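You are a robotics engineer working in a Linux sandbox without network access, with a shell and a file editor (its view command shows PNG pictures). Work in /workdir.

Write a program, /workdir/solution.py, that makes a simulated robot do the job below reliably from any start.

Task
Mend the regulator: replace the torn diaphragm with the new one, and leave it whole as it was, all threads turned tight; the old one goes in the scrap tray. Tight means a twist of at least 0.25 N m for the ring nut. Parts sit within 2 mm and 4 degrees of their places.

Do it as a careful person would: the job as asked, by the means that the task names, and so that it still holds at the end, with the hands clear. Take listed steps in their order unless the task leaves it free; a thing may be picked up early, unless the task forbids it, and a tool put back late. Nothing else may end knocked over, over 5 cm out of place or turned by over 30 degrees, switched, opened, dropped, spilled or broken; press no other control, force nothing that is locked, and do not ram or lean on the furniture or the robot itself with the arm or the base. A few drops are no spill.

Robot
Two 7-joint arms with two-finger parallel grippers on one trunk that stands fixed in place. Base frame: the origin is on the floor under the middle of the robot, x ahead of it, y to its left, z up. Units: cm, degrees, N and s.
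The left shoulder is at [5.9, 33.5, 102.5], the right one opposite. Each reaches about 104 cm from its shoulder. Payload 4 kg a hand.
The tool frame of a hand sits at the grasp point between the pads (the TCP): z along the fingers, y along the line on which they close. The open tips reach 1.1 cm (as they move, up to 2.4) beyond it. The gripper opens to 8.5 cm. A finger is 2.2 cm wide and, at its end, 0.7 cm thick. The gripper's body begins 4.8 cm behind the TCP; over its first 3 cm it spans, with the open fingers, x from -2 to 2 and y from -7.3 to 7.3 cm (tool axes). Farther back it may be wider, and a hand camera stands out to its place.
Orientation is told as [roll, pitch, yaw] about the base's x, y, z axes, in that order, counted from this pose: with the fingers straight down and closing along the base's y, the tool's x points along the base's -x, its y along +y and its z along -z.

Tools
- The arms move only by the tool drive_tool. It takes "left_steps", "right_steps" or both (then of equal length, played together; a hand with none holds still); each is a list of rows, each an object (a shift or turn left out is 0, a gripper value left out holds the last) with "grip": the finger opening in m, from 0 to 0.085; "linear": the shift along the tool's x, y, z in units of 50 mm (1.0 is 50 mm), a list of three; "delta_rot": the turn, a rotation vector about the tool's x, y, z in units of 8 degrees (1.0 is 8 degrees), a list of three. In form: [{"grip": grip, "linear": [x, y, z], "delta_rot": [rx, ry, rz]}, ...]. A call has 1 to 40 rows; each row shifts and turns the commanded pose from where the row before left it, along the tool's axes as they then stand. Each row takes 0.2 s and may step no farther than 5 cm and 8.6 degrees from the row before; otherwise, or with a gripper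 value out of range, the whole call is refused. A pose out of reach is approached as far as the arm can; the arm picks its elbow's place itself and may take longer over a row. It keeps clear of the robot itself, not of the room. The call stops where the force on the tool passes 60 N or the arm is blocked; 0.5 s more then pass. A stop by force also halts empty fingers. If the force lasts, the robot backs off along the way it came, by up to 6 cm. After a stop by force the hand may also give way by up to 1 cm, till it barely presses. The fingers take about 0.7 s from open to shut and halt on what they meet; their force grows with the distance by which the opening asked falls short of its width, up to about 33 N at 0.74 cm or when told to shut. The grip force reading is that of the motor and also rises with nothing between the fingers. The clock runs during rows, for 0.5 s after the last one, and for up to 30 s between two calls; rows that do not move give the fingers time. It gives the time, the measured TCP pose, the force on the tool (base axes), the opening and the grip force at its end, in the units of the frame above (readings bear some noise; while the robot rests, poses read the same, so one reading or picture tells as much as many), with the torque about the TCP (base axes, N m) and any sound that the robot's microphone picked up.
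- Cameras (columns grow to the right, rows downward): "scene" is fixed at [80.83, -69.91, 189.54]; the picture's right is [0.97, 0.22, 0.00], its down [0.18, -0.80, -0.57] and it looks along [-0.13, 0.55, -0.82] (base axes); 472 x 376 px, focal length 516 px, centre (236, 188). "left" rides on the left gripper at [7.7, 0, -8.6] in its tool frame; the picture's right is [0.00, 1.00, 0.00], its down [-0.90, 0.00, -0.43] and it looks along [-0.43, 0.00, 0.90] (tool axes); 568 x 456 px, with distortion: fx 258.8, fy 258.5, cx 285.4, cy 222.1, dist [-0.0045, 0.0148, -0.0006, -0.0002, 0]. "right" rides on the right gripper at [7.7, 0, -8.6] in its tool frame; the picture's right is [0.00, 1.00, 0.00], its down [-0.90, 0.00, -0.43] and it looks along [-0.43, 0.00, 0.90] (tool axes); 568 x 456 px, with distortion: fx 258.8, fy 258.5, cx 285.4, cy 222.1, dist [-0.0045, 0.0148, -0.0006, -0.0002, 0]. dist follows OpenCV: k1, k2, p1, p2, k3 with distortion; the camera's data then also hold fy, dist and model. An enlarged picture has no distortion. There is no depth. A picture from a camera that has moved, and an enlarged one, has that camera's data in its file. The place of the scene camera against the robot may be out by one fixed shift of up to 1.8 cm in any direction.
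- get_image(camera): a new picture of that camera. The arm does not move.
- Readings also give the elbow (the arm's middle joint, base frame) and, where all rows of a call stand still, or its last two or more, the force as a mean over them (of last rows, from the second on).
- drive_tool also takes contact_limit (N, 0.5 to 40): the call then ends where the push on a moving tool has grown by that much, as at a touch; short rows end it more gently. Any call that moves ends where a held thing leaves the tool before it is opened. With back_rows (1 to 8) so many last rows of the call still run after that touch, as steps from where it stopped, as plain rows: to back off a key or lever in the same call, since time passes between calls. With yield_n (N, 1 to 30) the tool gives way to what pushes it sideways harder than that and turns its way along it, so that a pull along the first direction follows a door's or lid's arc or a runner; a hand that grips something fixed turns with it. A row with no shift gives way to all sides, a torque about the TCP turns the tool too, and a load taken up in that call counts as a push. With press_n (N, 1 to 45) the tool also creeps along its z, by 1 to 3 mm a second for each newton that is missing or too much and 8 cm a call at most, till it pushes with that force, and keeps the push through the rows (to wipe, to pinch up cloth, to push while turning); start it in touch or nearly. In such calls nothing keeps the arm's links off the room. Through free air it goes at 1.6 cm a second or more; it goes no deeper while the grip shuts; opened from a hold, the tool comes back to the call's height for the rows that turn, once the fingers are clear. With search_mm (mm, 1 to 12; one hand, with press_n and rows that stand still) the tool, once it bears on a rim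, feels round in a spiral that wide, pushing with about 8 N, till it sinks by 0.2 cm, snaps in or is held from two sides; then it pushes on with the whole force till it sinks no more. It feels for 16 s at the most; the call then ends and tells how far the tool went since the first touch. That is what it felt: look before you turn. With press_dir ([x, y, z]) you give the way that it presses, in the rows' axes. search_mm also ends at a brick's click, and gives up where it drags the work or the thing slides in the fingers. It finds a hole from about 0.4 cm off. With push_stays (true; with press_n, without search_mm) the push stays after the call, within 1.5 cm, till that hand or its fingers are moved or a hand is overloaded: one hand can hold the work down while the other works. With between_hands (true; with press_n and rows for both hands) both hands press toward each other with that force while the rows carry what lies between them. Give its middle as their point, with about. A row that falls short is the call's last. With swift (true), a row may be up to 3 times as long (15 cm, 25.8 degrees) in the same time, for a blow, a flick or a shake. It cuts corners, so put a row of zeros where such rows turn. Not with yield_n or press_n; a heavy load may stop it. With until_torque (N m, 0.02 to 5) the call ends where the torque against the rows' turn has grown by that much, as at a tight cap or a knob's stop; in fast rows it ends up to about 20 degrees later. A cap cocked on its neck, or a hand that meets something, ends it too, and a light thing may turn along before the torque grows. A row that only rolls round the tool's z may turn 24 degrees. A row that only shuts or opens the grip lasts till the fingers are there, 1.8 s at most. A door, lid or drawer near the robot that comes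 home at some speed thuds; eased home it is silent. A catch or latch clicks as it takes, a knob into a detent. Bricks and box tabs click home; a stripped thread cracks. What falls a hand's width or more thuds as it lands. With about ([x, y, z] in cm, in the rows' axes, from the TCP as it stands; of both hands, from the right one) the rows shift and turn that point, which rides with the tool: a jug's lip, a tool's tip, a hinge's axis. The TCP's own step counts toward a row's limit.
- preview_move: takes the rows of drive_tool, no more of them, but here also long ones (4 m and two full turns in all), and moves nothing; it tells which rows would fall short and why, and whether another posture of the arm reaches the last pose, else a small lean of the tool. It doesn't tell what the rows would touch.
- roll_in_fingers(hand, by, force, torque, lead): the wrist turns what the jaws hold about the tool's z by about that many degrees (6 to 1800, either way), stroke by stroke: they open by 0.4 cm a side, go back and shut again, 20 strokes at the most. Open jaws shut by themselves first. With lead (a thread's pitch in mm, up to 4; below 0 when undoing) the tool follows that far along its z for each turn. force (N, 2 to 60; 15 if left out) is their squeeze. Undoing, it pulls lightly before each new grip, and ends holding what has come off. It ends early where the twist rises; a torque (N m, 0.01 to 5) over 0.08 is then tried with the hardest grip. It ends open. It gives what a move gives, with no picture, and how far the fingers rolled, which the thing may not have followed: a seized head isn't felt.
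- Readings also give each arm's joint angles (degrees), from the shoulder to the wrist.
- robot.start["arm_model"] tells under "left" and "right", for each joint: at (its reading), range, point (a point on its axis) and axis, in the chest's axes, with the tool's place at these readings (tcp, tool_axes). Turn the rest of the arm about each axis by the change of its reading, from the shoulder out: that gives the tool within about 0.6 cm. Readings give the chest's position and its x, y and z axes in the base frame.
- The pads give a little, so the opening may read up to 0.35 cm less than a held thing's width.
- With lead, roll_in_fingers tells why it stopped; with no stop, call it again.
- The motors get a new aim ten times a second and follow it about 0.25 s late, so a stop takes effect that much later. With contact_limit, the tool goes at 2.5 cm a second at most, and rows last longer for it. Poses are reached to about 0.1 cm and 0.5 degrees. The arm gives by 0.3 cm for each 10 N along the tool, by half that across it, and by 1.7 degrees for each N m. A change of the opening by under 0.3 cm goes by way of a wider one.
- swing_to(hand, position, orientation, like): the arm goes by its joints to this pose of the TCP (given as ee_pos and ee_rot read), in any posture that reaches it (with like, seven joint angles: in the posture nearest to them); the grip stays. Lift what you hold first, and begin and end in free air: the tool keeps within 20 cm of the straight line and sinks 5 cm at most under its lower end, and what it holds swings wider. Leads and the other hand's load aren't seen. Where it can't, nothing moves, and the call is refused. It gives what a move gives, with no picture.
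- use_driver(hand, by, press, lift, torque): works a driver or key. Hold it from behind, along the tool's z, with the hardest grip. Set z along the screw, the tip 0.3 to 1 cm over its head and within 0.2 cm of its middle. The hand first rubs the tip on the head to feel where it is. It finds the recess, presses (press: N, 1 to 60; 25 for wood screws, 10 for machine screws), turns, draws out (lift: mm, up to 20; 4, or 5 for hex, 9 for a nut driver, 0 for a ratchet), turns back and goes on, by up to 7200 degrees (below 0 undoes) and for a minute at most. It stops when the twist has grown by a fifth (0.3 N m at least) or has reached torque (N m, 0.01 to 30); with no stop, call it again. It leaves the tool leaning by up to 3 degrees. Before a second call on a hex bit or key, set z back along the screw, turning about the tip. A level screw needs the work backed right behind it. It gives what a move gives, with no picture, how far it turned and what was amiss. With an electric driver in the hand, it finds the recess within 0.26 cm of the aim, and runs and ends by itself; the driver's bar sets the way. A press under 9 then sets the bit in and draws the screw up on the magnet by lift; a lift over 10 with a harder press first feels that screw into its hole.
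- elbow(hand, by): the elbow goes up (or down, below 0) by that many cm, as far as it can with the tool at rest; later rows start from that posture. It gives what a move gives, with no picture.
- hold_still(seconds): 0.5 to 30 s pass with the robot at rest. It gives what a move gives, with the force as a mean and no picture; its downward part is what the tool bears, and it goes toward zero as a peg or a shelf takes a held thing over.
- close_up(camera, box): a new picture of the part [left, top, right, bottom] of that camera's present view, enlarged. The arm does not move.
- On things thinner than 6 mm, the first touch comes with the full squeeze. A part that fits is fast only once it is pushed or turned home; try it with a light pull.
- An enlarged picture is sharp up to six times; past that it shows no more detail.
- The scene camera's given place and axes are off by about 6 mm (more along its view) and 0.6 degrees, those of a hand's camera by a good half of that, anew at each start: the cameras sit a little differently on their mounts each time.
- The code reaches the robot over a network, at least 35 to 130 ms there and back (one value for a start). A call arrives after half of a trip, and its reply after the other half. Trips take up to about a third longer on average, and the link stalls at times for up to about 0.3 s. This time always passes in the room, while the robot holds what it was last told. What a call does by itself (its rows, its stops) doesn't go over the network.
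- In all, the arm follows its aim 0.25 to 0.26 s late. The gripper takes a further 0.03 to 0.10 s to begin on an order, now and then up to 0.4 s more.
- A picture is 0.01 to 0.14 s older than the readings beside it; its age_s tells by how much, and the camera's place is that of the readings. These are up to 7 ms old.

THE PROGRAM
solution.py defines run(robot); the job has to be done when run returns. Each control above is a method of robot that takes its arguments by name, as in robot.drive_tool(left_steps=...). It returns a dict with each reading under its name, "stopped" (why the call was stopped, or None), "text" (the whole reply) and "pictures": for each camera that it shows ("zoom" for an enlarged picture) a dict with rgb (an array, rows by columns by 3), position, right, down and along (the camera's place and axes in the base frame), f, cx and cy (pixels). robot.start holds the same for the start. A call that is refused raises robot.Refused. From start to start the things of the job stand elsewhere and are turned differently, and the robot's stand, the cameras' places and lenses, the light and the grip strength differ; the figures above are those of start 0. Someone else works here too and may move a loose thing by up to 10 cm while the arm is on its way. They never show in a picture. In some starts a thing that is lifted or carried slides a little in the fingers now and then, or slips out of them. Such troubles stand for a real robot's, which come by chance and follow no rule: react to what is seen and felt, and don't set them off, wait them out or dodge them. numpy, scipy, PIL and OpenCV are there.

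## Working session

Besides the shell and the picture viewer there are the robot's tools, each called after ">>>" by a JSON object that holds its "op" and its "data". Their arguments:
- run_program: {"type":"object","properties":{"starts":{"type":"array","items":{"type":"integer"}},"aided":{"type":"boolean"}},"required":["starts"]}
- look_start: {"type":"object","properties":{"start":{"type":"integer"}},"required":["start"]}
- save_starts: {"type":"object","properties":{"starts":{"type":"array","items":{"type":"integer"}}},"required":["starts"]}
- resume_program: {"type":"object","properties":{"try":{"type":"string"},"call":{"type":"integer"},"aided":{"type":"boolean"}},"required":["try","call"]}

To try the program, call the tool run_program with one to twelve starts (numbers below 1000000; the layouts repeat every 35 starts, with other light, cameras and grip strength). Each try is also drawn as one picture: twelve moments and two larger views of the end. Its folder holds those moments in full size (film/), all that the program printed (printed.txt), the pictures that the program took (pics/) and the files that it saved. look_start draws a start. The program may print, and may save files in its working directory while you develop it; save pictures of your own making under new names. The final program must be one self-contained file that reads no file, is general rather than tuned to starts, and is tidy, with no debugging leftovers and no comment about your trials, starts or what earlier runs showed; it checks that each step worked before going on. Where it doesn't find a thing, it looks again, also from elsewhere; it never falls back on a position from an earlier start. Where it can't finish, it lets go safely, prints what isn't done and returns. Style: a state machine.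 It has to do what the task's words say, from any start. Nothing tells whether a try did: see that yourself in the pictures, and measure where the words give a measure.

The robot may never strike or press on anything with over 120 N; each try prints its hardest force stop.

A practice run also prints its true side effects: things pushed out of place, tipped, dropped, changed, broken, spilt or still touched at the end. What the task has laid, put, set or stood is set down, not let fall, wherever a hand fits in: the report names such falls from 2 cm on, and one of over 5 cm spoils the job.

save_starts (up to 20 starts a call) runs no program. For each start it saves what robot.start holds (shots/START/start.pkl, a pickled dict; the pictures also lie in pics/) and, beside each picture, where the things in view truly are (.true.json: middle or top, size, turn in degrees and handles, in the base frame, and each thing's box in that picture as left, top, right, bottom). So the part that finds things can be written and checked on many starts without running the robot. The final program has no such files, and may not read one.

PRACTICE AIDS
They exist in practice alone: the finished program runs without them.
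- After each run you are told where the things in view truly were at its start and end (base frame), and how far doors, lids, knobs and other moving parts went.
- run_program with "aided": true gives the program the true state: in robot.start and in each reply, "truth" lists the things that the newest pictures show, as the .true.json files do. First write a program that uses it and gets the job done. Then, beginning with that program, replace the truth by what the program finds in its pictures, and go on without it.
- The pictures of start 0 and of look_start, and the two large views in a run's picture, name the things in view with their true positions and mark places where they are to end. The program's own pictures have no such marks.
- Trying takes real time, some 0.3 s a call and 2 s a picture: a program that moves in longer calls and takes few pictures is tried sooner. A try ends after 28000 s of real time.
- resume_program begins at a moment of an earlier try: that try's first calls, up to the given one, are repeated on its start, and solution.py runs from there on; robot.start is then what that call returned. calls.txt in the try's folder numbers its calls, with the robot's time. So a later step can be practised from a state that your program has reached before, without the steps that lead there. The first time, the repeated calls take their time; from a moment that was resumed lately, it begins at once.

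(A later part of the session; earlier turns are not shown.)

```bash
cd /workdir; cat dev/motion.py; cat dev/aided1.py
```

```text
"""Mend the regulator: take it apart, swap the diaphragm, put it together and tighten the nut."""
from dataclasses import dataclass, field

import cv2
import numpy as np
from scipy.optimize import least_squares
from scipy.spatial.transform import Rotation

UP = np.array([0.0, 0.0, 1.0])


# ---------------------------------------------------------------- geometry

def unit(v):
    v = np.asarray(v, float)
    return v / (np.linalg.norm(v, axis=-1, keepdims=True) + 1e-12)


def wrap(deg):
    return (deg + 180.0) % 360.0 - 180.0


def towards(deg):
    return np.array([np.cos(np.radians(deg)), np.sin(np.radians(deg)), 0.0])


def bearing(v):
    return float(np.degrees(np.arctan2(v[1], v[0])))


def flat(v):
    return np.array([v[0], v[1], 0.0])


def span(v):
    """Length of the horizontal part of v."""
    return float(np.hypot(v[0], v[1]))


def angle(a, b):
    return float(np.degrees(np.arccos(np.clip(unit(a) @ unit(b), -1.0, 1.0))))


def turned(rotvec_deg):
    return Rotation.from_rotvec(rotvec_deg, degrees=True).as_matrix()


def rotvec(matrix):
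    return Rotation.from_matrix(matrix).as_rotvec(degrees=True)


def swing(a, b):
    """The shortest turn that takes direction a to direction b, as a rotation vector."""
    return unit(np.cross(a, b)) * angle(a, b)


def tool_axes(heading, lean=0.0):
    """Fingers down with the camera on the side of `heading`; the tips lean to that side."""
    return turned(UP * heading) @ turned([0.0, -lean, 0.0]) @ np.diag([1.0, -1.0, -1.0])


def split_axes(axes):
    """A tool's axes as its swing away from straight down and its heading."""
    away = swing(-UP, axes[:, 2])
    return away, bearing((turned(away).T @ axes)[:, 0])


def tip_reach(gap):
    """How far the finger tips stand beyond the TCP at this opening."""
    return 2.4 - 1.3 * (gap / 8.5) ** 2


# ---------------------------------------------------------------- the arms

class Trouble(Exception):
    """A step did not work out; the state machine looks again and decides what comes next."""


class Link:
    """The robot together with its newest readings."""

    def __init__(self, robot):
        self.robot = robot
        self.now = dict(robot.start)

    def call(self, control, **arguments):
        try:
            reply = getattr(self.robot, control)(**arguments)
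        except self.robot.Refused as refusal:
            raise Trouble(f"{control} was refused: {refusal}") from None
        self.now.update(reply)
        return reply


class Arm:
    """One arm: keeps track of its commanded pose and turns poses into rows."""

    MAX_TWIST = 150.0

    def __init__(self, link, side):
        self.link, self.side = link, side
        model = link.now["arm_model"][side]
        joints = np.array(model["point"])
        self.shoulder = np.array(link.now["chest position"]) + [*joints[0][:2], joints[1][2]]
        self.hand_length = np.linalg.norm(model["tcp"] - joints[5])
        self.length = (np.linalg.norm(joints[3] - joints[1])
                       + np.linalg.norm(joints[5] - joints[3]))
        self.wrist_sign = np.sign(model["axis"][6][2])
        self.aim, self.aim_axes = self.position, self.axes

    def reading(self, name):
        return np.array(self.link.now[f"{self.side}_{name}"], float)

    @property
    def position(self):
        return self.reading("ee_pos")

    @property
    def axes(self):
        turn = Rotation.from_euler("xyz", self.reading("ee_rot"), degrees=True)
        return turn.as_matrix() @ np.diag([-1.0, 1.0, -1.0])

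    @property
    def gap(self):
        return float(self.reading("finger_gap"))

    def azimuth(self, point):
        return bearing(point - self.shoulder)

    def twist(self, point, axes):
        """The last joint's angle, roughly, with the tool at this pose."""
        return wrap(split_axes(axes)[1] - self.azimuth(point))

    def spare_reach(self, point, axes):
        wrist = point - self.hand_length * axes[:, 2]
        return self.length - 1.5 - np.linalg.norm(wrist - self.shoulder)

    def present_twist(self):
        joint = self.wrist_sign * self.reading("joint angles")[6]
        return joint + wrap(self.twist(self.aim, self.aim_axes) - joint)

    def sweep(self, point, axes, count):
        """`count` poses on the straight way to a pose; the wrist keeps off its end stop."""
        away0, heading0 = split_axes(self.aim_axes)
        away1 = split_axes(axes)[0]
        change = (self.twist(point, axes) - self.present_twist()
                  + wrap(self.azimuth(point) - self.azimuth(self.aim)))
        return [(self.aim + s * (point - self.aim),
                 turned(away0 + s * (away1 - away0)) @ tool_axes(heading0 + s * change))
                for s in np.arange(1, count + 1) / count]

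    def move(self, point, axes=None, pace=3.0, grip=None, **options):
        """Go straight to a pose; tells whether the arm got there without a stop."""
        point = np.asarray(point, float)
        if axes is None:
            poses = [(point, self.aim_axes)]
        else:
            poses = self.sweep(point, axes, 12)
        return self.follow(poses, pace, grip, **options)

    def shift(self, by, **options):
        return self.move(self.aim + by, **options)

    def follow(self, poses, pace=3.0, grip=None, spin=8.0, **options):
        """Run along a list of poses in rows of at most `pace` cm and `spin` degrees."""
        poses = [(self.aim, self.aim_axes)] + list(poses)
        cost = np.cumsum([0.0] + [
            max(np.linalg.norm(b[0] - a[0]) / pace,
                np.linalg.norm(rotvec(a[1].T @ b[1])) / spin, 1e-9)
            for a, b in zip(poses, poses[1:])])
        count = int(np.ceil(cost[-1]))
        stations = []
        for s in np.arange(1, count + 1) * cost[-1] / count:
            i = min(int(np.searchsorted(cost, s)), len(poses) - 1)
            (p0, a0), (p1, a1) = poses[i - 1], poses[i]
            share = (s - cost[i - 1]) / (cost[i] - cost[i - 1])
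            stations.append((p0 + share * (p1 - p0), a0 @ turned(share * rotvec(a0.T @ a1))))
        return all(self.drive(stations[i:i + 40], grip, **options)
                   for i in range(0, count, 40))

    def drive(self, stations, grip=None, **options):
        rows, (point, axes) = [], (self.aim, self.aim_axes)
        for next_point, next_axes in stations:
            rows.append({"linear": (axes.T @ (next_point - point) / 5.0).round(6).tolist(),
                         "delta_rot": (rotvec(axes.T @ next_axes) / 8.0).round(6).tolist()})
            point, axes = next_point, next_axes
        if grip is not None:
            rows[0]["grip"] = float(np.clip(grip, 0.0, 8.5)) / 100.0
        reply = self.link.call("drive_tool", **{f"{self.side}_steps": rows}, **options)
        arrived = not reply["stopped"] and "out of reach" not in reply["text"]
        if arrived:
            self.aim, self.aim_axes = point, axes
        elif "on the row's line" in (reply["stopped"] or ""):
            way = unit(point - self.aim)
            self.aim = self.aim + way * (way @ (self.position - self.aim))
            if np.linalg.norm(rotvec(axes.T @ self.aim_axes)) > 0.01:
                self.aim, self.aim_axes = self.position, self.axes
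        else:
            self.aim, self.aim_axes = self.position, self.axes
        return arrived

        self.drive([(self.aim, self.aim_axes)], opening)

    def force(self, rows=4):
        """The mean force on the resting tool."""
        self.link.call("drive_tool", **{f"{self.side}_steps": [{}] * rows})
        return self.reading("mean force")

    def trim_aim(self):
        """In free air the measured pose scatters round the commanded one: lean towards it."""
        self.aim = self.aim + 0.2 * (self.position - self.aim)
        self.aim_axes = turned(0.2 * rotvec(self.axes @ self.aim_axes.T)) @ self.aim_axes

import pickle
META=[]
np.set_printoptions(precision=2,suppress=True,linewidth=200)
SPEC={'ring nut':(5.68,2.05,1.62),'bonnet':(2.97,4.25,4.7),'spring':(1.95,3.65,3.4),'torn diaphragm':(1.19,3.45,2.3),'diaphragm':(1.19,3.45,2.3)}
class J:
    def __init__(s,robot):
        s.L=Link(robot); s.arms={k:Arm(s.L,k) for k in ('left','right')}; s.T={}
        s.note(robot.start)
        call=s.L.call
        def logged(c,**k):
            r=call(c,**k)
            x=[l for l in r['text'].split('\n') if not l.startswith(('left_','right_','t:','chest','left joints','right joints')) and 'times; it has' not in l and 'as much as was asked' not in l]
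            if x and c=='drive_tool': print('   !',r.get('t'),x)
            return r
        s.L.call=logged
    def note(s,r):
        for t in r.get('truth',[]):
            if 'centre' in t:
                o=s.T.get(t['name']); s.T[t['name']]=t
                if o and t['name']!=getattr(s,'held',None) and np.linalg.norm(np.array(o['centre'])-t['centre'])>1: print('   MOVED',s.L.now['t'],t['name'],o['centre'],'->',t['centre'],t['tilt'])
    def shot(s,cam,tag,P=None,half=4):
        if P is None:
            r=s.L.call('get_image',camera=cam); pic=r['pictures'][cam]
        else:
            a=s.arms[cam]; R=a.axes; d=R.T@(P-a.position)-[7.7,0,-8.6]; z=d@[-.43,0,.903]
            u=285.4+258.8*d[1]/z; v=222.1+258.8*(d@[-.903,0,-.43])/z; h=half*258.8/z
            r=s.L.call('close_up',camera=cam,box=[int(u-1.25*h),int(v-h),int(u+1.25*h),int(v+h)]); pic=r['pictures']['zoom']
        s.note(r)
        META.append(dict(tag=tag,cam=cam,pic={k:v for k,v in pic.items() if k!='rgb'},truth=r.get('truth'),now={k:v for k,v in s.L.now.items() if k not in('pictures','truth','text','arm_model')}))
        pickle.dump(META,open('meta.pkl','wb'))
    def base(s,n):
        t=s.T[n]; return np.array([*t['centre'][:2],t['foot_top_z'][0]])
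    def park(s,a):
        p=a.shoulder+[32,0,8]; a.move(a.aim+UP*max(0,96-a.aim[2]) if a.spare_reach(a.aim+UP*12,a.aim_axes)>0 else a.aim-a.aim_axes[:,2]*5); a.move(p,tool_axes(np.sign(a.present_twist())*90))
    def use(s,a):
        if getattr(s,'a',None) is not a:
            s.park(s.arms['left' if a.side=='right' else 'right']); s.a=a
    def lean(s,a,P):
        for l in range(0,60,3):
            R=tool_axes(a.azimuth(P),l)
            if a.spare_reach(P+UP*8,R)>0.5: return l
        return 60
    def inhand(s,a,n,tag):
        s.shot(a.side,'hand '+n+' '+tag,a.position+a.axes[:,2]*1.5,3.5)
        t=s.T[n]; off=a.axes.T@(np.array(t['centre'])-a.position)
        ok=abs(a.gap-SPEC[n][0])<0.3 and a.reading('gripper_force')>8
        print('  hand',n,tag,s.L.now['t'],'off',off,'tilt',t['tilt'],'gap',a.gap,a.reading('gripper_force'),'' if ok else 'LOST at %s'%t['centre'])
        if not ok: raise Trouble('lost')
        return off
    def head(s,a,P):
        h=s.away
        return a.azimuth(P)+np.clip(wrap(h-a.azimuth(P)),-110,110)
    def pick(s,a,n,R,hi):
        w,dz,H=SPEC[n]
        for k in range(4):
            b=s.base(n)
            z=max(b[2]+H+7,88) if n!='ring nut' else 89
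            if a.aim[2]<87: a.shift(-a.aim_axes[:,2]*min(87-a.aim[2],10))
            p=b-R[:,2]*(z-b[2])
            a.move(p,R,grip=8.5); s.shot(a.side,'look '+n); s.shot(a.side,'lookz '+n,b+UP*H/2,4.5)
            if np.linalg.norm(s.base(n)-b)<0.5: break
        b=s.base(n)
        if s.T[n]['tilt']>10: print('TILTED',s.T[n]); raise SystemExit
        tip=b+UP*(dz-tip_reach(w)+0.6*span(R[:,2])); p=tip-R[:,2]*tip_reach(w)
        a.move(p+UP*2.5,R,grip=w+1.6); a.move(p,pace=.8,contact_limit=8)
        s.shot(a.side,'around '+n,a.position+a.axes[:,2]*1.5,3.5)
        s.held=n; a.set_grip(w-0.9); s.inhand(a,n,'gripped')
    def carry(s,a,n,dest,hi,R):
        H=SPEC[n][2]
        z0=s.base(n)[2]
        a.shift(UP*(hi-z0)/2,pace=1); s.inhand(a,n,'lift1')
        a.shift(UP*(hi-z0)/2,pace=1); off=s.inhand(a,n,'lift2')
        p=np.array([*dest[:2],hi+H/2])-R@off
        for q,Q in a.sweep(p,R,3):
            a.move(q,Q,pace=1.5); off=s.inhand(a,n,'way')
    def place(s,a,n,dest):
        H=SPEC[n][2]
        off=a.axes.T@(np.array(s.T[n]['centre'])-a.position)
        p=dest+UP*H/2-a.aim_axes@off
        a.move([*p[:2],a.aim[2]])
        if dest[2]<76: a.move(p+UP*1.2,pace=1); s.inhand(a,n,'low')
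        for k in range(8):
            a.move([*a.aim[:2],p[2]-0.4],pace=0.3,contact_limit=3.5)
            left=a.position[2]-p[2]
            if left<0.15: break
            a.shift(-UP*0.15); F=a.force(); print('    stuck',round(left,2),F,a.reading('wrist_torque'))
            a.shift(flat(F)/40+UP*.15)
        s.inhand(a,n,'down %.2f'%left)
    def release(s,a,n):
        a.set_grip(SPEC[n][0]+1.4); s.held=None
        a.shift(-a.aim_axes[:,2]*8); a.set_grip(8.5); s.shot(a.side,'after '+n,s.base(n)+UP,4.5); print('  placed',n,s.T[n]['centre'],s.T[n]['tilt'])
    def transfer(s,a,n,destf,hi,lean=0,keep=False,unscrew=False):
        s.use(a)
        for k in range(4):
            b=s.base(n); dest=destf()
            far=b if span(b-a.shoulder)>span(dest-a.shoulder) else dest
            lean=s.lean(a,far) if 'diaph' in n else 0
            R0=tool_axes(a.azimuth(b) if lean else s.head(a,b),lean); R1=tool_axes(a.azimuth(dest) if lean else s.head(a,dest),lean)
            print('transfer',n,a.side,b,dest,'lean',lean)
            try:
                if unscrew and span(b-s.C)<1: s.unscrew(a)
                else: s.pick(a,n,R0,hi)
                s.carry(a,n,dest,hi,R1)
                if n=='torn diaphragm':
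                    s.shot(a.side,'tray'); 
                    if span(destf()-dest)>1:
                        d=destf()-dest; dest=destf(); a.shift(flat(d))
                s.place(a,n,dest)
                if not keep: s.release(a,n)
                return
            except Trouble as e:
                s.held=None; a.set_grip(SPEC[n][0]+1.6); a.shift(-a.aim_axes[:,2]*5); a.set_grip(8.5)
                s.shot(a.side,'lost '+n); s.shot('scene','lost '+n); print('  after loss',s.T[n])
    def roll(s,a,deg,rise,**k):
        n=int(abs(deg)//20)+1
        return a.follow([(a.aim+UP*rise*i/n,turned(UP*deg*i/n)@a.aim_axes) for i in range(1,n+1)],**k)
    def unscrew(s,a):
        n='ring nut'; az=a.azimuth(s.C)
        for k in range(7):
            s.held=n
            s.shot(a.side,'nut',s.C+UP*2,4)
            p=np.array([*s.C[:2],s.base(n)[2]+2.05])
            if k==0: a.move([*p[:2],89],tool_axes(az-140),grip=7.4)
            else: s.roll(a,-280,0,spin=22)
            a.move(p,tool_axes(az-140),pace=1.5); a.set_grip(0)
            z=a.position[2]; a.shift(UP*.1)
            s.roll(a,280,0.3); F=a.force(); 
            a.shift(UP*.25); F2=a.force()
            print('  stroke',k,'rise %.2f'%(a.position[2]-z),F,F2,a.reading('joint angles')[6])
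            if F2[2]>-3 and a.position[2]>82.4: s.inhand(a,n,'free'); a.set_grip(4.8); return
            a.move([*a.aim[:2],a.position[2]]); a.set_grip(7.4)
    def tighten(s,a):
        az=a.azimuth(s.C); tot=0
        for k in range(6):
            a.set_grip(7.4); s.shot(a.side,'nut',s.C+UP*2,4)
            s.roll(a,140-a.present_twist(),0,spin=22)
            a.move([*s.C[:2],s.base('ring nut')[2]+2.05]); a.set_grip(0)
            if k==0: a.shift(-UP*.1)
            h=a.present_twist()
            ok=s.roll(a,-280,-.16,until_torque=0.25); tot+=h-a.present_twist()
            print('  tighten',k,tot,a.position,a.reading('wrist_torque'),s.T['ring nut']['foot_top_z'])
            if not ok: break
        s.shot(a.side,'nut',s.C+UP*2,4); y0=s.T['ring nut']['yaw']
        s.roll(a,-25,0,spin=3)
        q=np.array([s.L.call('hold_still',seconds=.5)[a.side+'_wrist_torque'] for k in range(8)]); s.shot(a.side,'nut',s.C+UP*2,4)
        print('  Tz',q[:,2],'more',wrap(y0-s.T['ring nut']['yaw']),a.reading('gripper_force'))
        s.release(a,'ring nut')
    def go(s):
        s.C=C=np.array([*s.T['ring nut']['centre'][:2],79.5]); yaw=s.T['ring nut']['yaw']; s.away=yaw-90
        m=min(s.arms.values(),key=lambda a:span(C-a.shoulder)); s.use(m); az=m.azimuth(C)
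        top=C+UP*5.1
        for u,l,d in [(-130,0,12),(-65,0,17),(0,20,14),(0,0,6),(65,0,12),(130,0,5),(90,-15,8),(-90,20,6)]:
            R=tool_axes(az+u,l); p=top-R[:,2]*d
            while m.spare_reach(p,R)<0: p=p+unit(flat(m.shoulder-p))
            m.move(p,R); s.shot(m.side,'calib'); s.shot(m.side,'calibz',top,2.5)
        for du,dv in [(14,-4),(18,-10)]:
            P=C+towards(yaw)*du+towards(yaw+90)*dv; P[2]=76; R=tool_axes(m.azimuth(P),30); m.move(P-R[:,2]*26,R); s.shot(m.side,'survey')
        s.shot('scene','scene')
        spots=[]
        for n in range(3):
            best=None
            for r in (9,10.5,12,14):
                for t in range(0,360,10):
                    q=C+towards(yaw+t)*r; q[2]=74; u,v=r*np.cos(np.radians(t)),r*np.sin(np.radians(t))
                    if v>4 or v<-13 or u<-11 or (abs(u)<11.5 and abs(v)<8.5): continue
                    if m.spare_reach(q+UP*15,tool_axes(0))<0: continue
                    if span(q-s.base('diaphragm'))<9 or ('scrap tray' in s.T and span(q-s.base('scrap tray'))<12.5) or any(span(q-o)<8.5 for o in spots): continue
                    if best is None: best=q
            spots.append(best)
        print('spots',spots)
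        s.transfer(m,'ring nut',lambda:spots[2],85.4,unscrew=True)
        s.transfer(m,'bonnet',lambda:spots[1],84.3)
        s.transfer(m,'spring',lambda:spots[0],82.6)
        def arm(P): return min(s.arms.values(),key=lambda a:max(s.lean(a,P),s.lean(a,C))+(0 if a is s.a else 8))
        tray=lambda:s.base('scrap tray')+UP*.4
        s.transfer(arm(tray()),'torn diaphragm',tray,81.2)
        s.transfer(arm(s.base('diaphragm')),'diaphragm',lambda:C,81.2)
        s.transfer(m,'spring',lambda:C+UP*.6,82.6)
        s.transfer(m,'bonnet',lambda:C+UP*.4,84.3)
        s.transfer(m,'ring nut',lambda:C+UP*.5,85.4,keep=True)
        s.tighten(m)
def run(robot):
    try: J(robot).go()
    except SystemExit: pass
```

```bash
cd /workdir; ls runs/018_start0 runs/018_start0/pics | head -30; ls runs/018_start0/pics | wc -l; mkdir -p data; cp -r runs/018_start0 data/; cat runs/018_start0/printed.txt | cut -c1-220
```

```text
runs/018_start0:
calls.txt
film
film.png
meta.pkl
pics
printed.txt
solution.py

runs/018_start0/pics:
000_left.json
000_left.png
000_right.json
000_right.png
000_scene.json
000_scene.png
005_right.json
005_right.png
006_zoom.json
006_zoom.png
008_right.json
008_right.png
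009_zoom.json
009_zoom.png
012_right.json
012_right.png
013_zoom.json
013_zoom.png
015_right.json
015_right.png
244
spots [array([49.93, -7.26, 74.  ]), array([ 56.25, -14.05,  74.  ]), array([43.35, -0.88, 74.  ])]
transfer ring nut right [57.3 -2.1 79.4] [43.35 -0.88 74.  ] lean 0
  stroke 0 rise 0.29 [-1.69  2.66 -6.13] [-0.2   4.18 -9.58] 107.8
  stroke 1 rise 0.16 [-2.75  1.03 -6.23] [ -2.16   0.99 -11.94] 138.3
  stroke 2 rise 0.18 [-3.09  0.65 -9.55] [  0.93   2.32 -14.63] 149.2
  stroke 3 rise 0.61 [-0.42  0.01 -0.82] [-0.09  0.09 -1.42] 150.8
  hand ring nut free 123.8 off [0.04 0.03 1.46] tilt 1 gap 5.67 32.1 
  hand ring nut lift1 126.0 off [-0.02  0.03  1.47] tilt 1 gap 5.67 32.7 
  hand ring nut lift2 127.3 off [-0.02  0.06  1.5 ] tilt 1 gap 5.67 32.6 
  hand ring nut way 130.2 off [ 0.06 -0.    1.52] tilt 1 gap 5.63 31.6 
  hand ring nut way 133.2 off [0.02 0.   1.47] tilt 1 gap 5.63 31.8 
  hand ring nut way 136.1 off [0.04 0.05 1.52] tilt 1 gap 5.63 31.7 
  hand ring nut low 139.8 off [-0.02  0.04  1.5 ] tilt 1 gap 5.63 31.8 
  hand ring nut down -0.03 141.8 off [-0.01 -0.    1.5 ] tilt 0 gap 5.63 31.8 
  placed ring nut [43.5, -0.8, 74.8] 0
transfer bonnet right [57.3 -2.1 79.9] [ 56.25 -14.05  74.  ] lean 0
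  hand bonnet gripped 153.0 off [-0.02  0.02  2.19] tilt 0 gap 2.96 32.7 
  hand bonnet lift1 154.4 off [-0.01 -0.02  2.2 ] tilt 0 gap 2.96 32.0 
  hand bonnet lift2 155.7 off [ 0.02 -0.03  2.18] tilt 0 gap 2.96 32.0 
  hand bonnet way 157.1 off [0.05 0.06 2.27] tilt 0 gap 2.96 32.1 
  hand bonnet way 158.4 off [-0.01  0.01  2.23] tilt 0 gap 2.96 32.5 
  hand bonnet way 159.7 off [0.03 0.02 2.21] tilt 0 gap 2.96 32.0 
  hand bonnet low 163.4 off [0.02 0.03 2.25] tilt 0 gap 2.96 32.3 
  hand bonnet down 0.02 165.7 off [-0.    0.03  2.18] tilt 0 gap 2.96 31.6 
  placed bonnet [56.3, -14.0, 76.4] 0
transfer spring right [57.3 -2.1 80.1] [49.93 -7.26 74.  ] lean 0
  hand spring gripped 176.3 off [ 0.   -0.04  1.94] tilt 0 gap 1.96 27.2 
  hand spring lift1 177.4 off [ 0.03 -0.    1.94] tilt 0 gap 1.96 26.3 
  hand spring lift2 178.6 off [-0.   -0.06  1.98] tilt 0 gap 1.96 27.3 
  hand spring way 179.9 off [ 0.03 -0.01  2.04] tilt 0 gap 1.96 27.1 
  hand spring way 181.2 off [ 0.06 -0.03  2.04] tilt 0 gap 1.96 26.7 
  hand spring way 182.6 off [-0.02 -0.02  1.99] tilt 0 gap 1.96 27.0 
  hand spring low 185.7 off [0.02 0.05 1.91] tilt 0 gap 1.96 27.1 
  hand spring down 0.02 187.8 off [-0.02  0.05  2.01] tilt 0 gap 1.96 26.9 
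  placed spring [49.9, -7.3, 75.7] 0
transfer torn diaphragm right [57.3 -2.1 79.5] [ 74.4 -18.2  74.4] lean 0
  hand torn diaphragm gripped 198.6 off [-0.01  0.01  2.28] tilt 1 gap 1.23 24.3 
  hand torn diaphragm lift1 199.6 off [0.   0.02 2.33] tilt 1 gap 1.23 24.9 
  hand torn diaphragm lift2 200.5 off [0.05 0.02 2.21] tilt 1 gap 1.23 24.8 
  hand torn diaphragm way 202.5 off [ 0.05 -0.02  2.17] tilt 1 gap 1.23 24.5 
  hand torn diaphragm way 204.4 off [0.   0.02 2.27] tilt 1 gap 1.23 24.6 
  hand torn diaphragm way 206.3 off [ 0.01 -0.    2.29] tilt 0 gap 1.23 24.8 
  hand torn diaphragm low 209.2 off [-0.02  0.02  2.28] tilt 0 gap 1.23 25.0 
  hand torn diaphragm down -0.02 211.3 off [0.01 0.02 2.22] tilt 0 gap 1.23 24.6 
  placed torn diaphragm [74.3, -18.3, 75.5] 0
transfer diaphragm right [64.  6. 74.] [57.3 -2.1 79.5] lean 0
  hand diaphragm gripped 222.8 off [-0.15  0.01  2.29] tilt 1 gap 1.16 23.2 
  hand diaphragm lift1 224.4 off [-0.08  0.04  2.28] tilt 1 gap 1.16 23.5 
  hand diaphragm lift2 225.9 off [-0.13  0.02  2.39] tilt 1 gap 1.16 23.6 
  hand diaphragm way 227.4 off [ 0.03 -0.02  2.39] tilt 0 gap 1.16 23.6 
  hand diaphragm way 228.9 off [-0.04  0.    2.38] tilt 0 gap 1.16 24.0 
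  hand diaphragm way 230.4 off [-0.06  0.03  2.69] tilt 0 gap 1.16 23.6 
    stuck 0.74 [-0.72 -0.45  2.48] [ 0.01 -0.05  0.  ]
    stuck 0.7 [-0.87 -0.52  2.17] [-0.01  0.   -0.04]
    stuck 0.66 [-0.67 -0.19  2.52] [ 0.   -0.02  0.02]
    stuck 0.61 [ 0.13  0.21 -0.37] [0.01 0.   0.  ]
    stuck 0.63 [ 0.01 -0.08 -0.01] [ 0.01  0.01 -0.01]
    stuck 0.65 [-0.09 -0.02 -0.17] [-0.02  0.01 -0.02]
    stuck 0.66 [-0.44 -0.04  1.15] [0.03 0.01 0.01]
    stuck 0.63 [-0.23  0.13  0.28] [-0.01  0.04  0.03]
  hand diaphragm down 0.63 264.7 off [-0.09  0.02  2.55] tilt 0 gap 1.16 24.0 
  placed diaphragm [57.3, -2.1, 80.7] 0
transfer spring right [49.9 -7.3 74. ] [57.3 -2.1 80.1] lean 0
  hand spring gripped 275.3 off [-0.02  0.04  2.  ] tilt 0 gap 1.94 26.0 
  hand spring lift1 277.1 off [-0.08 -0.03  2.04] tilt 0 gap 1.94 8.1 
  hand spring lift2 278.8 off [-0.03  0.03  2.04] tilt 0 gap 1.94 26.6 
  hand spring way 280.2 off [-0.04 -0.02  2.02] tilt 0 gap 1.94 26.3 
  hand spring way 281.5 off [-0.02  0.01  1.97] tilt 0 gap 1.94 26.4 
  hand spring way 282.8 off [-0.07 -0.02  1.98] tilt 0 gap 1.94 25.9 
  hand spring down -0.01 286.6 off [0.03 0.01 1.97] tilt 0 gap 1.94 25.2 
  placed spring [57.4, -2.2, 81.8] 0
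transfer bonnet right [ 56.3 -14.   74. ] [57.3 -2.1 79.9] lean 0
  hand bonnet gripped 297.0 off [0.02 0.04 1.9 ] tilt 0 gap 2.99 32.2 
  hand bonnet lift1 299.0 off [0.08 0.02 1.98] tilt 0 gap 2.99 31.9 
  hand bonnet lift2 300.9 off [ 0.06 -0.04  1.9 ] tilt 0 gap 2.99 32.4 
  hand bonnet way 302.2 off [0.06 0.02 1.87] tilt 0 gap 2.99 32.0 
  hand bonnet way 303.6 off [ 0.   -0.01  1.92] tilt 0 gap 2.99 32.7 
  hand bonnet way 304.9 off [-0.02 -0.02  1.93] tilt 0 gap 2.99 32.4 
  hand bonnet down 0.04 310.0 off [0.01 0.02 1.92] tilt 0 gap 2.99 32.1 
  placed bonnet [57.3, -2.1, 82.3] 0
transfer ring nut right [43.5 -0.8 74. ] [57.3 -2.1 80. ] lean 0
  hand ring nut gripped 320.0 off [0.1  0.03 1.3 ] tilt 0 gap 5.64 26.6 
  hand ring nut lift1 321.9 off [0.13 0.01 1.3 ] tilt 0 gap 5.64 25.9 
  hand ring nut lift2 323.9 off [ 0.08 -0.06  1.29] tilt 0 gap 5.64 26.0 
  hand ring nut way 325.4 off [0.11 0.03 1.34] tilt 0 gap 5.64 26.4 
  hand ring nut way 326.9 off [0.03 0.01 1.3 ] tilt 0 gap 5.64 26.8 
  hand ring nut way 328.6 off [ 0.06 -0.04  1.33] tilt 0 gap 5.64 26.3 
  hand ring nut down 0.03 334.3 off [ 0.1  -0.05  1.37] tilt 0 gap 5.64 26.2 
  tighten 0 279.99999999999994 [57.3  -2.06 81.87] [ 0.01 -0.03  0.01] [80.0, 81.6]
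  tighten 1 559.9999999999999 [57.31 -2.02 81.96] [ 0.   -0.04  0.03] [79.9, 81.5]
  tighten 2 839.9999999999999 [57.29 -2.05 81.96] [-0.03 -0.5  -0.05] [79.7, 81.3]
   ! 400.3 ['stopped in row 33 (right hand): the torque grew by the amount asked; the commanded pose is now the measured one']
  tighten 3 1091.3671066616937 [57.26 -2.01 81.97] [-0.07  0.36 -0.29] [79.6, 81.2]
  Tz [ 0.21  0.01 -0.1  -0.23  0.35  0.21 -0.18  0.13] more 6.0 32.4
  placed ring nut [57.3, -2.1, 80.2] 0
```

```bash
cd /workdir; cat mont.py; python3 - <<'E'
import pickle,glob
M=pickle.load(open('data/018_start0/meta.pkl','rb'))
fs=sorted(f for f in glob.glob('data/018_start0/pics/*.png') if '/000_' not in f)
print(len(M),len(fs))
for m,f in zip(M,fs): print(f.split('/')[-1],m['tag'],m['now']['t'],end=' | ')
print(M[0]['pic'],M[1]['pic'],M[0]['truth'])
E
```

```text
import sys, cv2, numpy as np
def mont(files, out, cols=2, scale=1.0, label=True):
    ims=[]
    for f in files:
        im=cv2.imread(f) if isinstance(f,str) else f
        if scale!=1: im=cv2.resize(im,None,fx=scale,fy=scale,interpolation=cv2.INTER_CUBIC if scale>1 else cv2.INTER_AREA)
        if label and isinstance(f,str):
            im=im.copy(); cv2.putText(im,f[-28:],(3,12),0,0.4,(0,255,0),1)
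        ims.append(im)
    h=max(i.shape[0] for i in ims); w=max(i.shape[1] for i in ims)
    rows=(len(ims)+cols-1)//cols
    M=np.zeros((rows*h,cols*w,3),np.uint8)
    for k,i in enumerate(ims):
        M[k//cols*h:k//cols*h+i.shape[0],k%cols*w:k%cols*w+i.shape[1]]=i
    cv2.imwrite(out,M)
if __name__=='__main__':
    mont(sys.argv[4:],sys.argv[1],int(sys.argv[2]),float(sys.argv[3]))
119 119
005_right.png calib 11.7 | 006_zoom.png calibz 11.7 | 008_right.png calib 14.4 | 009_zoom.png calibz 14.4 | 012_right.png calib 17.2 | 013_zoom.png calibz 17.2 | 015_right.png calib 18.6 | 016_zoom.png calibz 18.6 | 018_right.png calib 21.3 | 019_zoom.png calibz 21.3 | 022_right.png calib 23.9 | 023_zoom.png calibz 23.9 | 025_right.png calib 26.0 | 026_zoom.png calibz 26.0 | 029_right.png calib 31.6 | 030_zoom.png calibz 31.6 | 032_right.png survey 34.5 | 034_right.png survey 35.6 | 035_scene.png scene 35.6 | 036_zoom.png nut 35.6 | 050_zoom.png nut 58.8 | 064_zoom.png nut 81.4 | 078_zoom.png nut 104.1 | 089_zoom.png hand ring nut free 123.8 | 092_zoom.png hand ring nut lift1 126.0 | 095_zoom.png hand ring nut lift2 127.3 | 097_zoom.png hand ring nut way 130.2 | 099_zoom.png hand ring nut way 133.2 | 102_zoom.png hand ring nut way 136.1 | 105_zoom.png hand ring nut low 139.8 | 107_zoom.png hand ring nut down -0.03 141.8 | 112_zoom.png after ring nut 145.3 | 115_right.png look bonnet 148.1 | 116_zoom.png lookz bonnet 148.1 | 119_zoom.png around bonnet 151.2 | 122_zoom.png hand bonnet gripped 153.0 | 124_zoom.png hand bonnet lift1 154.4 | 126_zoom.png hand bonnet lift2 155.7 | 128_zoom.png hand bonnet way 157.1 | 130_zoom.png hand bonnet way 158.4 | 132_zoom.png hand bonnet way 159.7 | 136_zoom.png hand bonnet low 163.4 | 138_zoom.png hand bonnet down 0.02 165.7 | 142_zoom.png after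 bonnet 169.2 | 145_right.png look spring 171.8 | 146_zoom.png lookz spring 171.8 | 150_zoom.png around spring 175.2 | 152_zoom.png hand spring gripped 176.3 | 154_zoom.png hand spring lift1 177.4 | 156_zoom.png hand spring lift2 178.6 | 158_zoom.png hand spring way 179.9 | 160_zoom.png hand spring way 181.2 | 162_zoom.png hand spring way 182.6 | 166_zoom.png hand spring low 185.7 | 168_zoom.png hand spring down 0.02 187.8 | 172_zoom.png after spring 191.5 | 176_right.png look torn diaphragm 194.1 | 177_zoom.png lookz torn diaphragm 194.1 | 180_zoom.png around torn diaphragm 197.4 | 182_zoom.png hand torn diaphragm gripped 198.6 | 184_zoom.png hand torn diaphragm lift1 199.6 | 186_zoom.png hand torn diaphragm lift2 200.5 | 188_zoom.png hand torn diaphragm way 202.5 | 191_zoom.png hand torn diaphragm way 204.4 | 193_zoom.png hand torn diaphragm way 206.3 | 194_right.png tray 206.3 | 197_zoom.png hand torn diaphragm low 209.2 | 199_zoom.png hand torn diaphragm down -0.02 211.3 | 203_zoom.png after torn diaphragm 215.1 | 207_right.png look diaphragm 218.4 | 208_zoom.png lookz diaphragm 218.4 | 211_zoom.png around diaphragm 221.5 | 213_zoom.png hand diaphragm gripped 222.8 | 215_zoom.png hand diaphragm lift1 224.4 | 217_zoom.png hand diaphragm lift2 225.9 | 219_zoom.png hand diaphragm way 227.4 | 222_zoom.png hand diaphragm way 228.9 | 224_zoom.png hand diaphragm way 230.4 | 260_zoom.png hand diaphragm down 0.63 264.7 | 265_zoom.png after diaphragm 269.2 | 267_right.png look spring 270.9 | 268_zoom.png lookz spring 270.9 | 271_zoom.png around spring 274.0 | 273_zoom.png hand spring gripped 275.3 | 275_zoom.png hand spring lift1 277.1 | 277_zoom.png hand spring lift2 278.8 | 279_zoom.png hand spring way 280.2 | 281_zoom.png hand spring way 281.5 | 284_zoom.png hand spring way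 282.8 | 287_zoom.png hand spring down -0.01 286.6 | 291_zoom.png after spring 290.2 | 293_right.png look bonnet 291.9 | 294_zoom.png lookz bonnet 291.9 | 297_zoom.png around bonnet 295.2 | 299_zoom.png hand bonnet gripped 297.0 | 302_zoom.png hand bonnet lift1 299.0 | 304_zoom.png hand bonnet lift2 300.9 | 306_zoom.png hand bonnet way 302.2 | 308_zoom.png hand bonnet way 303.6 | 310_zoom.png hand bonnet way 304.9 | 313_zoom.png hand bonnet down 0.04 310.0 | 317_zoom.png after bonnet 313.6 | 320_right.png look ring nut 315.4 | 321_zoom.png lookz ring nut 315.4 | 324_zoom.png around ring nut 318.9 | 326_zoom.png hand ring nut gripped 320.0 | 328_zoom.png hand ring nut lift1 321.9 | 330_zoom.png hand ring nut lift2 323.9 | 332_zoom.png hand ring nut way 325.4 | 334_zoom.png hand ring nut way 326.9 | 336_zoom.png hand ring nut way 328.6 | 340_zoom.png hand ring nut down 0.03 334.3 | 342_zoom.png nut 335.6 | 349_zoom.png nut 351.9 | 356_zoom.png nut 368.3 | 363_zoom.png nut 385.3 | 369_zoom.png nut 400.3 | 379_zoom.png nut 411.9 | 383_zoom.png after ring nut 415.2 | {'position': array([ 56.12,  -9.83, 105.19]), 'right': array([-0.9874,  0.1581,  0.0031]), 'down': array([0.1441, 0.8917, 0.4291]), 'along': array([ 0.0651,  0.4242, -0.9032]), 'f': 258.8, 'cx': 285.4, 'cy': 222.1, 'fy': 258.5, 'dist': array([-0.0045,  0.0148, -0.0006, -0.0002,  0.    ]), 'model': 'radial', 'age_s': 0.052} {'position': array([ 56.12,  -9.85, 105.16]), 'right': array([-0.9875,  0.1575,  0.0035]), 'down': array([0.1437, 0.8918, 0.4291]), 'along': array([ 0.0645,  0.4242, -0.9032]), 'f': 1984.1, 'cx': 282.9, 'cy': 400.0, 'age_s': 0.036} [{'name': 'diaphragm', 'centre': [64.0, 6.0, 75.1], 'size': [4.2, 4.2, 2.3], 'yaw': -63.0, 'tilt': 0, 'foot_top_z': [74.0, 76.3]}, {'name': 'bonnet', 'centre': [57.3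, -2.1, 82.3], 'size': [4.2, 4.2, 4.7], 'yaw': -45.0, 'tilt': 0, 'foot_top_z': [79.9, 84.6]}, {'name': 'ring nut', 'centre': [57.3, -2.1, 80.2], 'size': [5.7, 5.7, 1.6], 'yaw': -45.0, 'tilt': 0, 'foot_top_z': [79.4, 81.0]}, {'name': 'scrap tray', 'top': [74.4, -18.2, 74.4], 'size': [11.4, 9.4], 'yaw': -59.0}, {'name': 'scrap tray', 'centre': [74.4, -18.2, 75.2], 'size': [12.0, 10.0, 2.5], 'yaw': -59.0, 'tilt': 0, 'foot_top_z': [74.0, 76.5]}, {'name': 'regulator leaflet', 'centre': [87.8, 9.3, 87.3], 'size': [42.0, 19.3, 26.5], 'yaw': -34.0, 'tilt': 0, 'foot_top_z': [74.0, 100.5]}]
```

```bash
cd /workdir; P=data/018_start0/pics; python3 mont.py tmp/a.png 3 1 $P/005_right.png $P/006_zoom.png $P/008_right.png $P/012_right.png $P/015_right.png $P/016_zoom.png $P/032_right.png $P/034_right.png $P/035_scene.png
```

```text
(no output)
```

View /workdir/tmp/a.png

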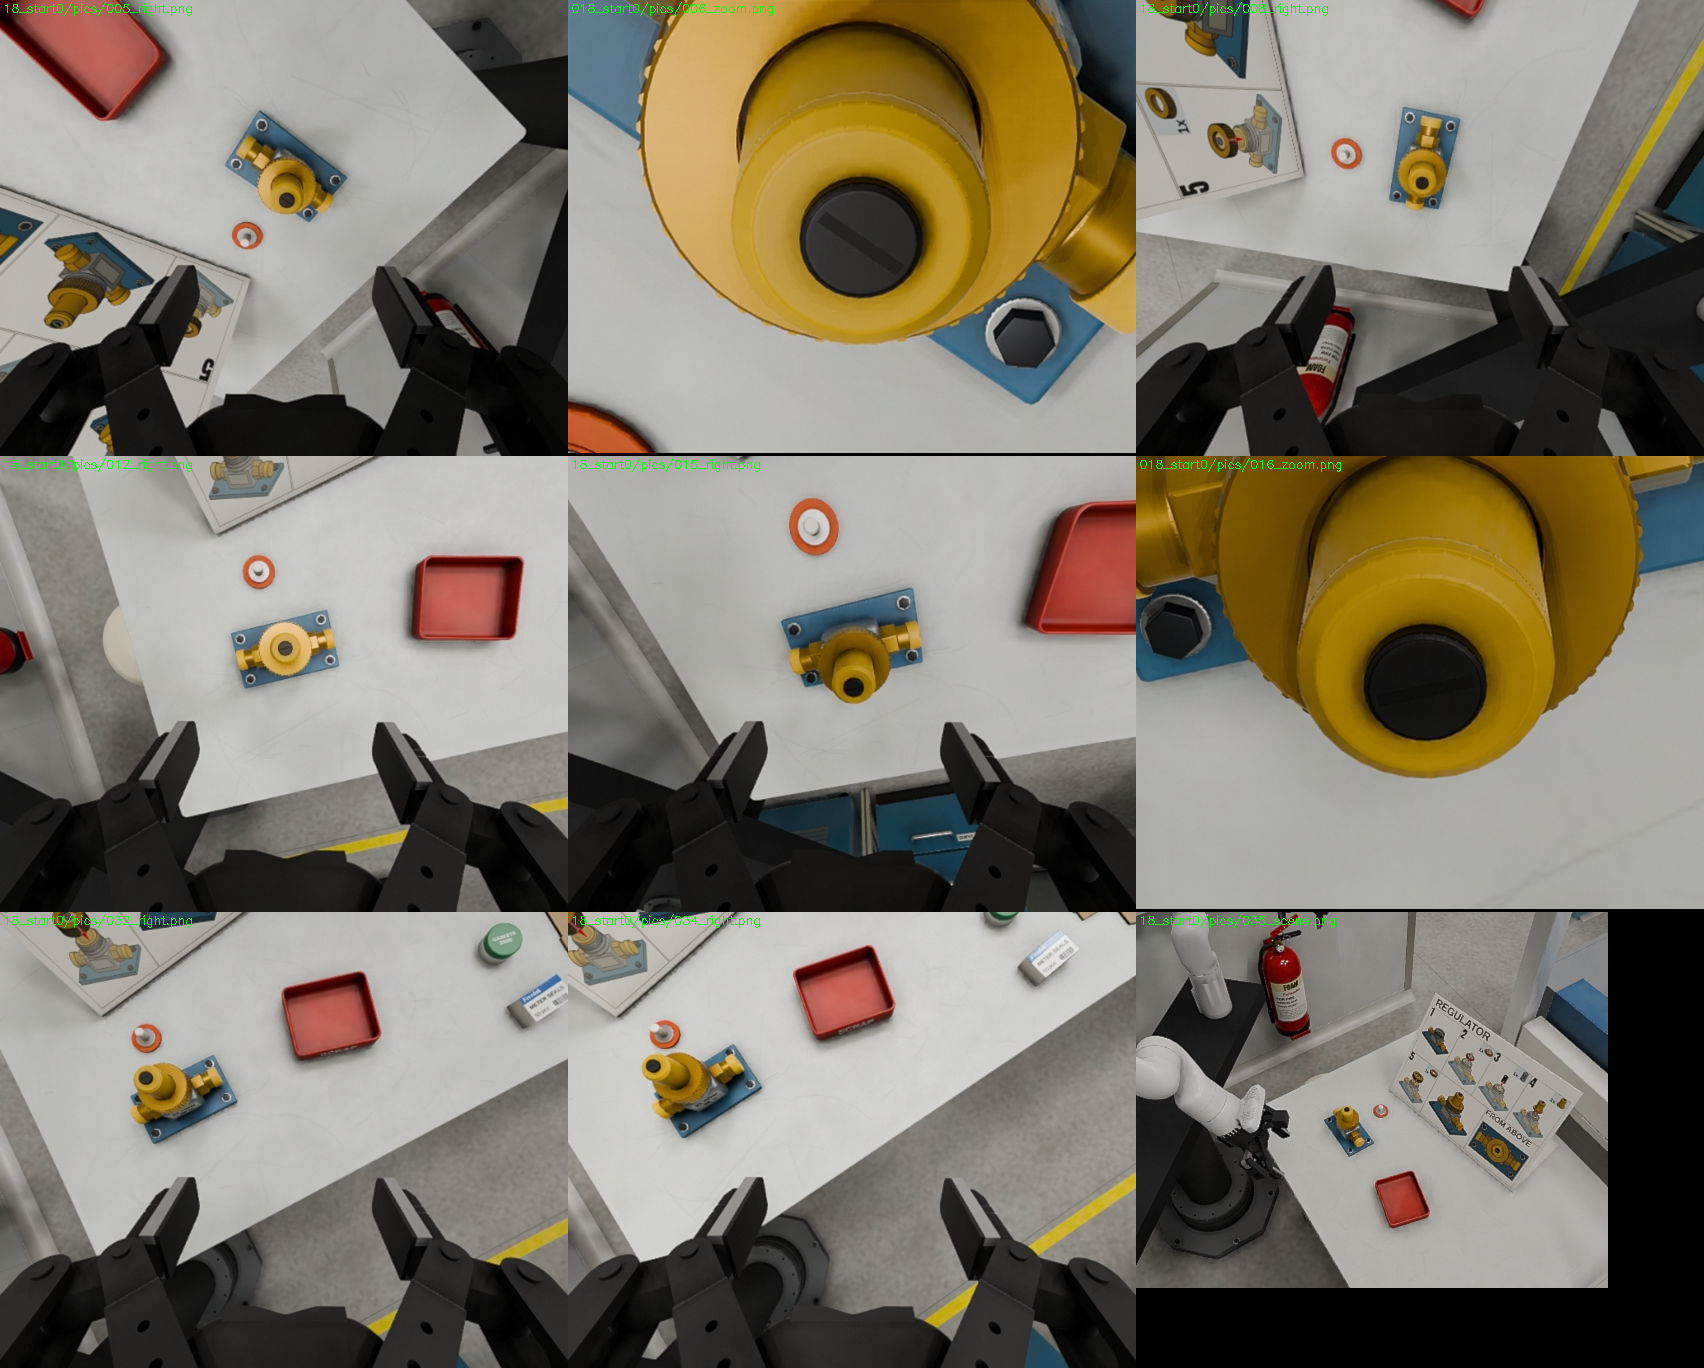

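```bash
cd /workdir; P=data/018_start0/pics; python3 mont.py tmp/a.png 4 0.8 $P/036_zoom.png $P/089_zoom.png $P/099_zoom.png $P/112_zoom.png $P/116_zoom.png $P/119_zoom.png $P/126_zoom.png $P/142_zoom.png $P/146_zoom.png $P/150_zoom.png $P/160_zoom.png $P/172_zoom.png $P/177_zoom.png $P/180_zoom.png $P/191_zoom.png $P/203_zoom.png;  python3 mont.py tmp/b.png 4 0.8 $P/208_zoom.png $P/211_zoom.png $P/217_zoom.png $P/224_zoom.png $P/260_zoom.png $P/265_zoom.png $P/268_zoom.png $P/284_zoom.png $P/291_zoom.png $P/294_zoom.png $P/310_zoom.png $P/317_zoom.png $P/321_zoom.png $P/336_zoom.png $P/340_zoom.png $P/383_zoom.png
```

```text
(no output)
```

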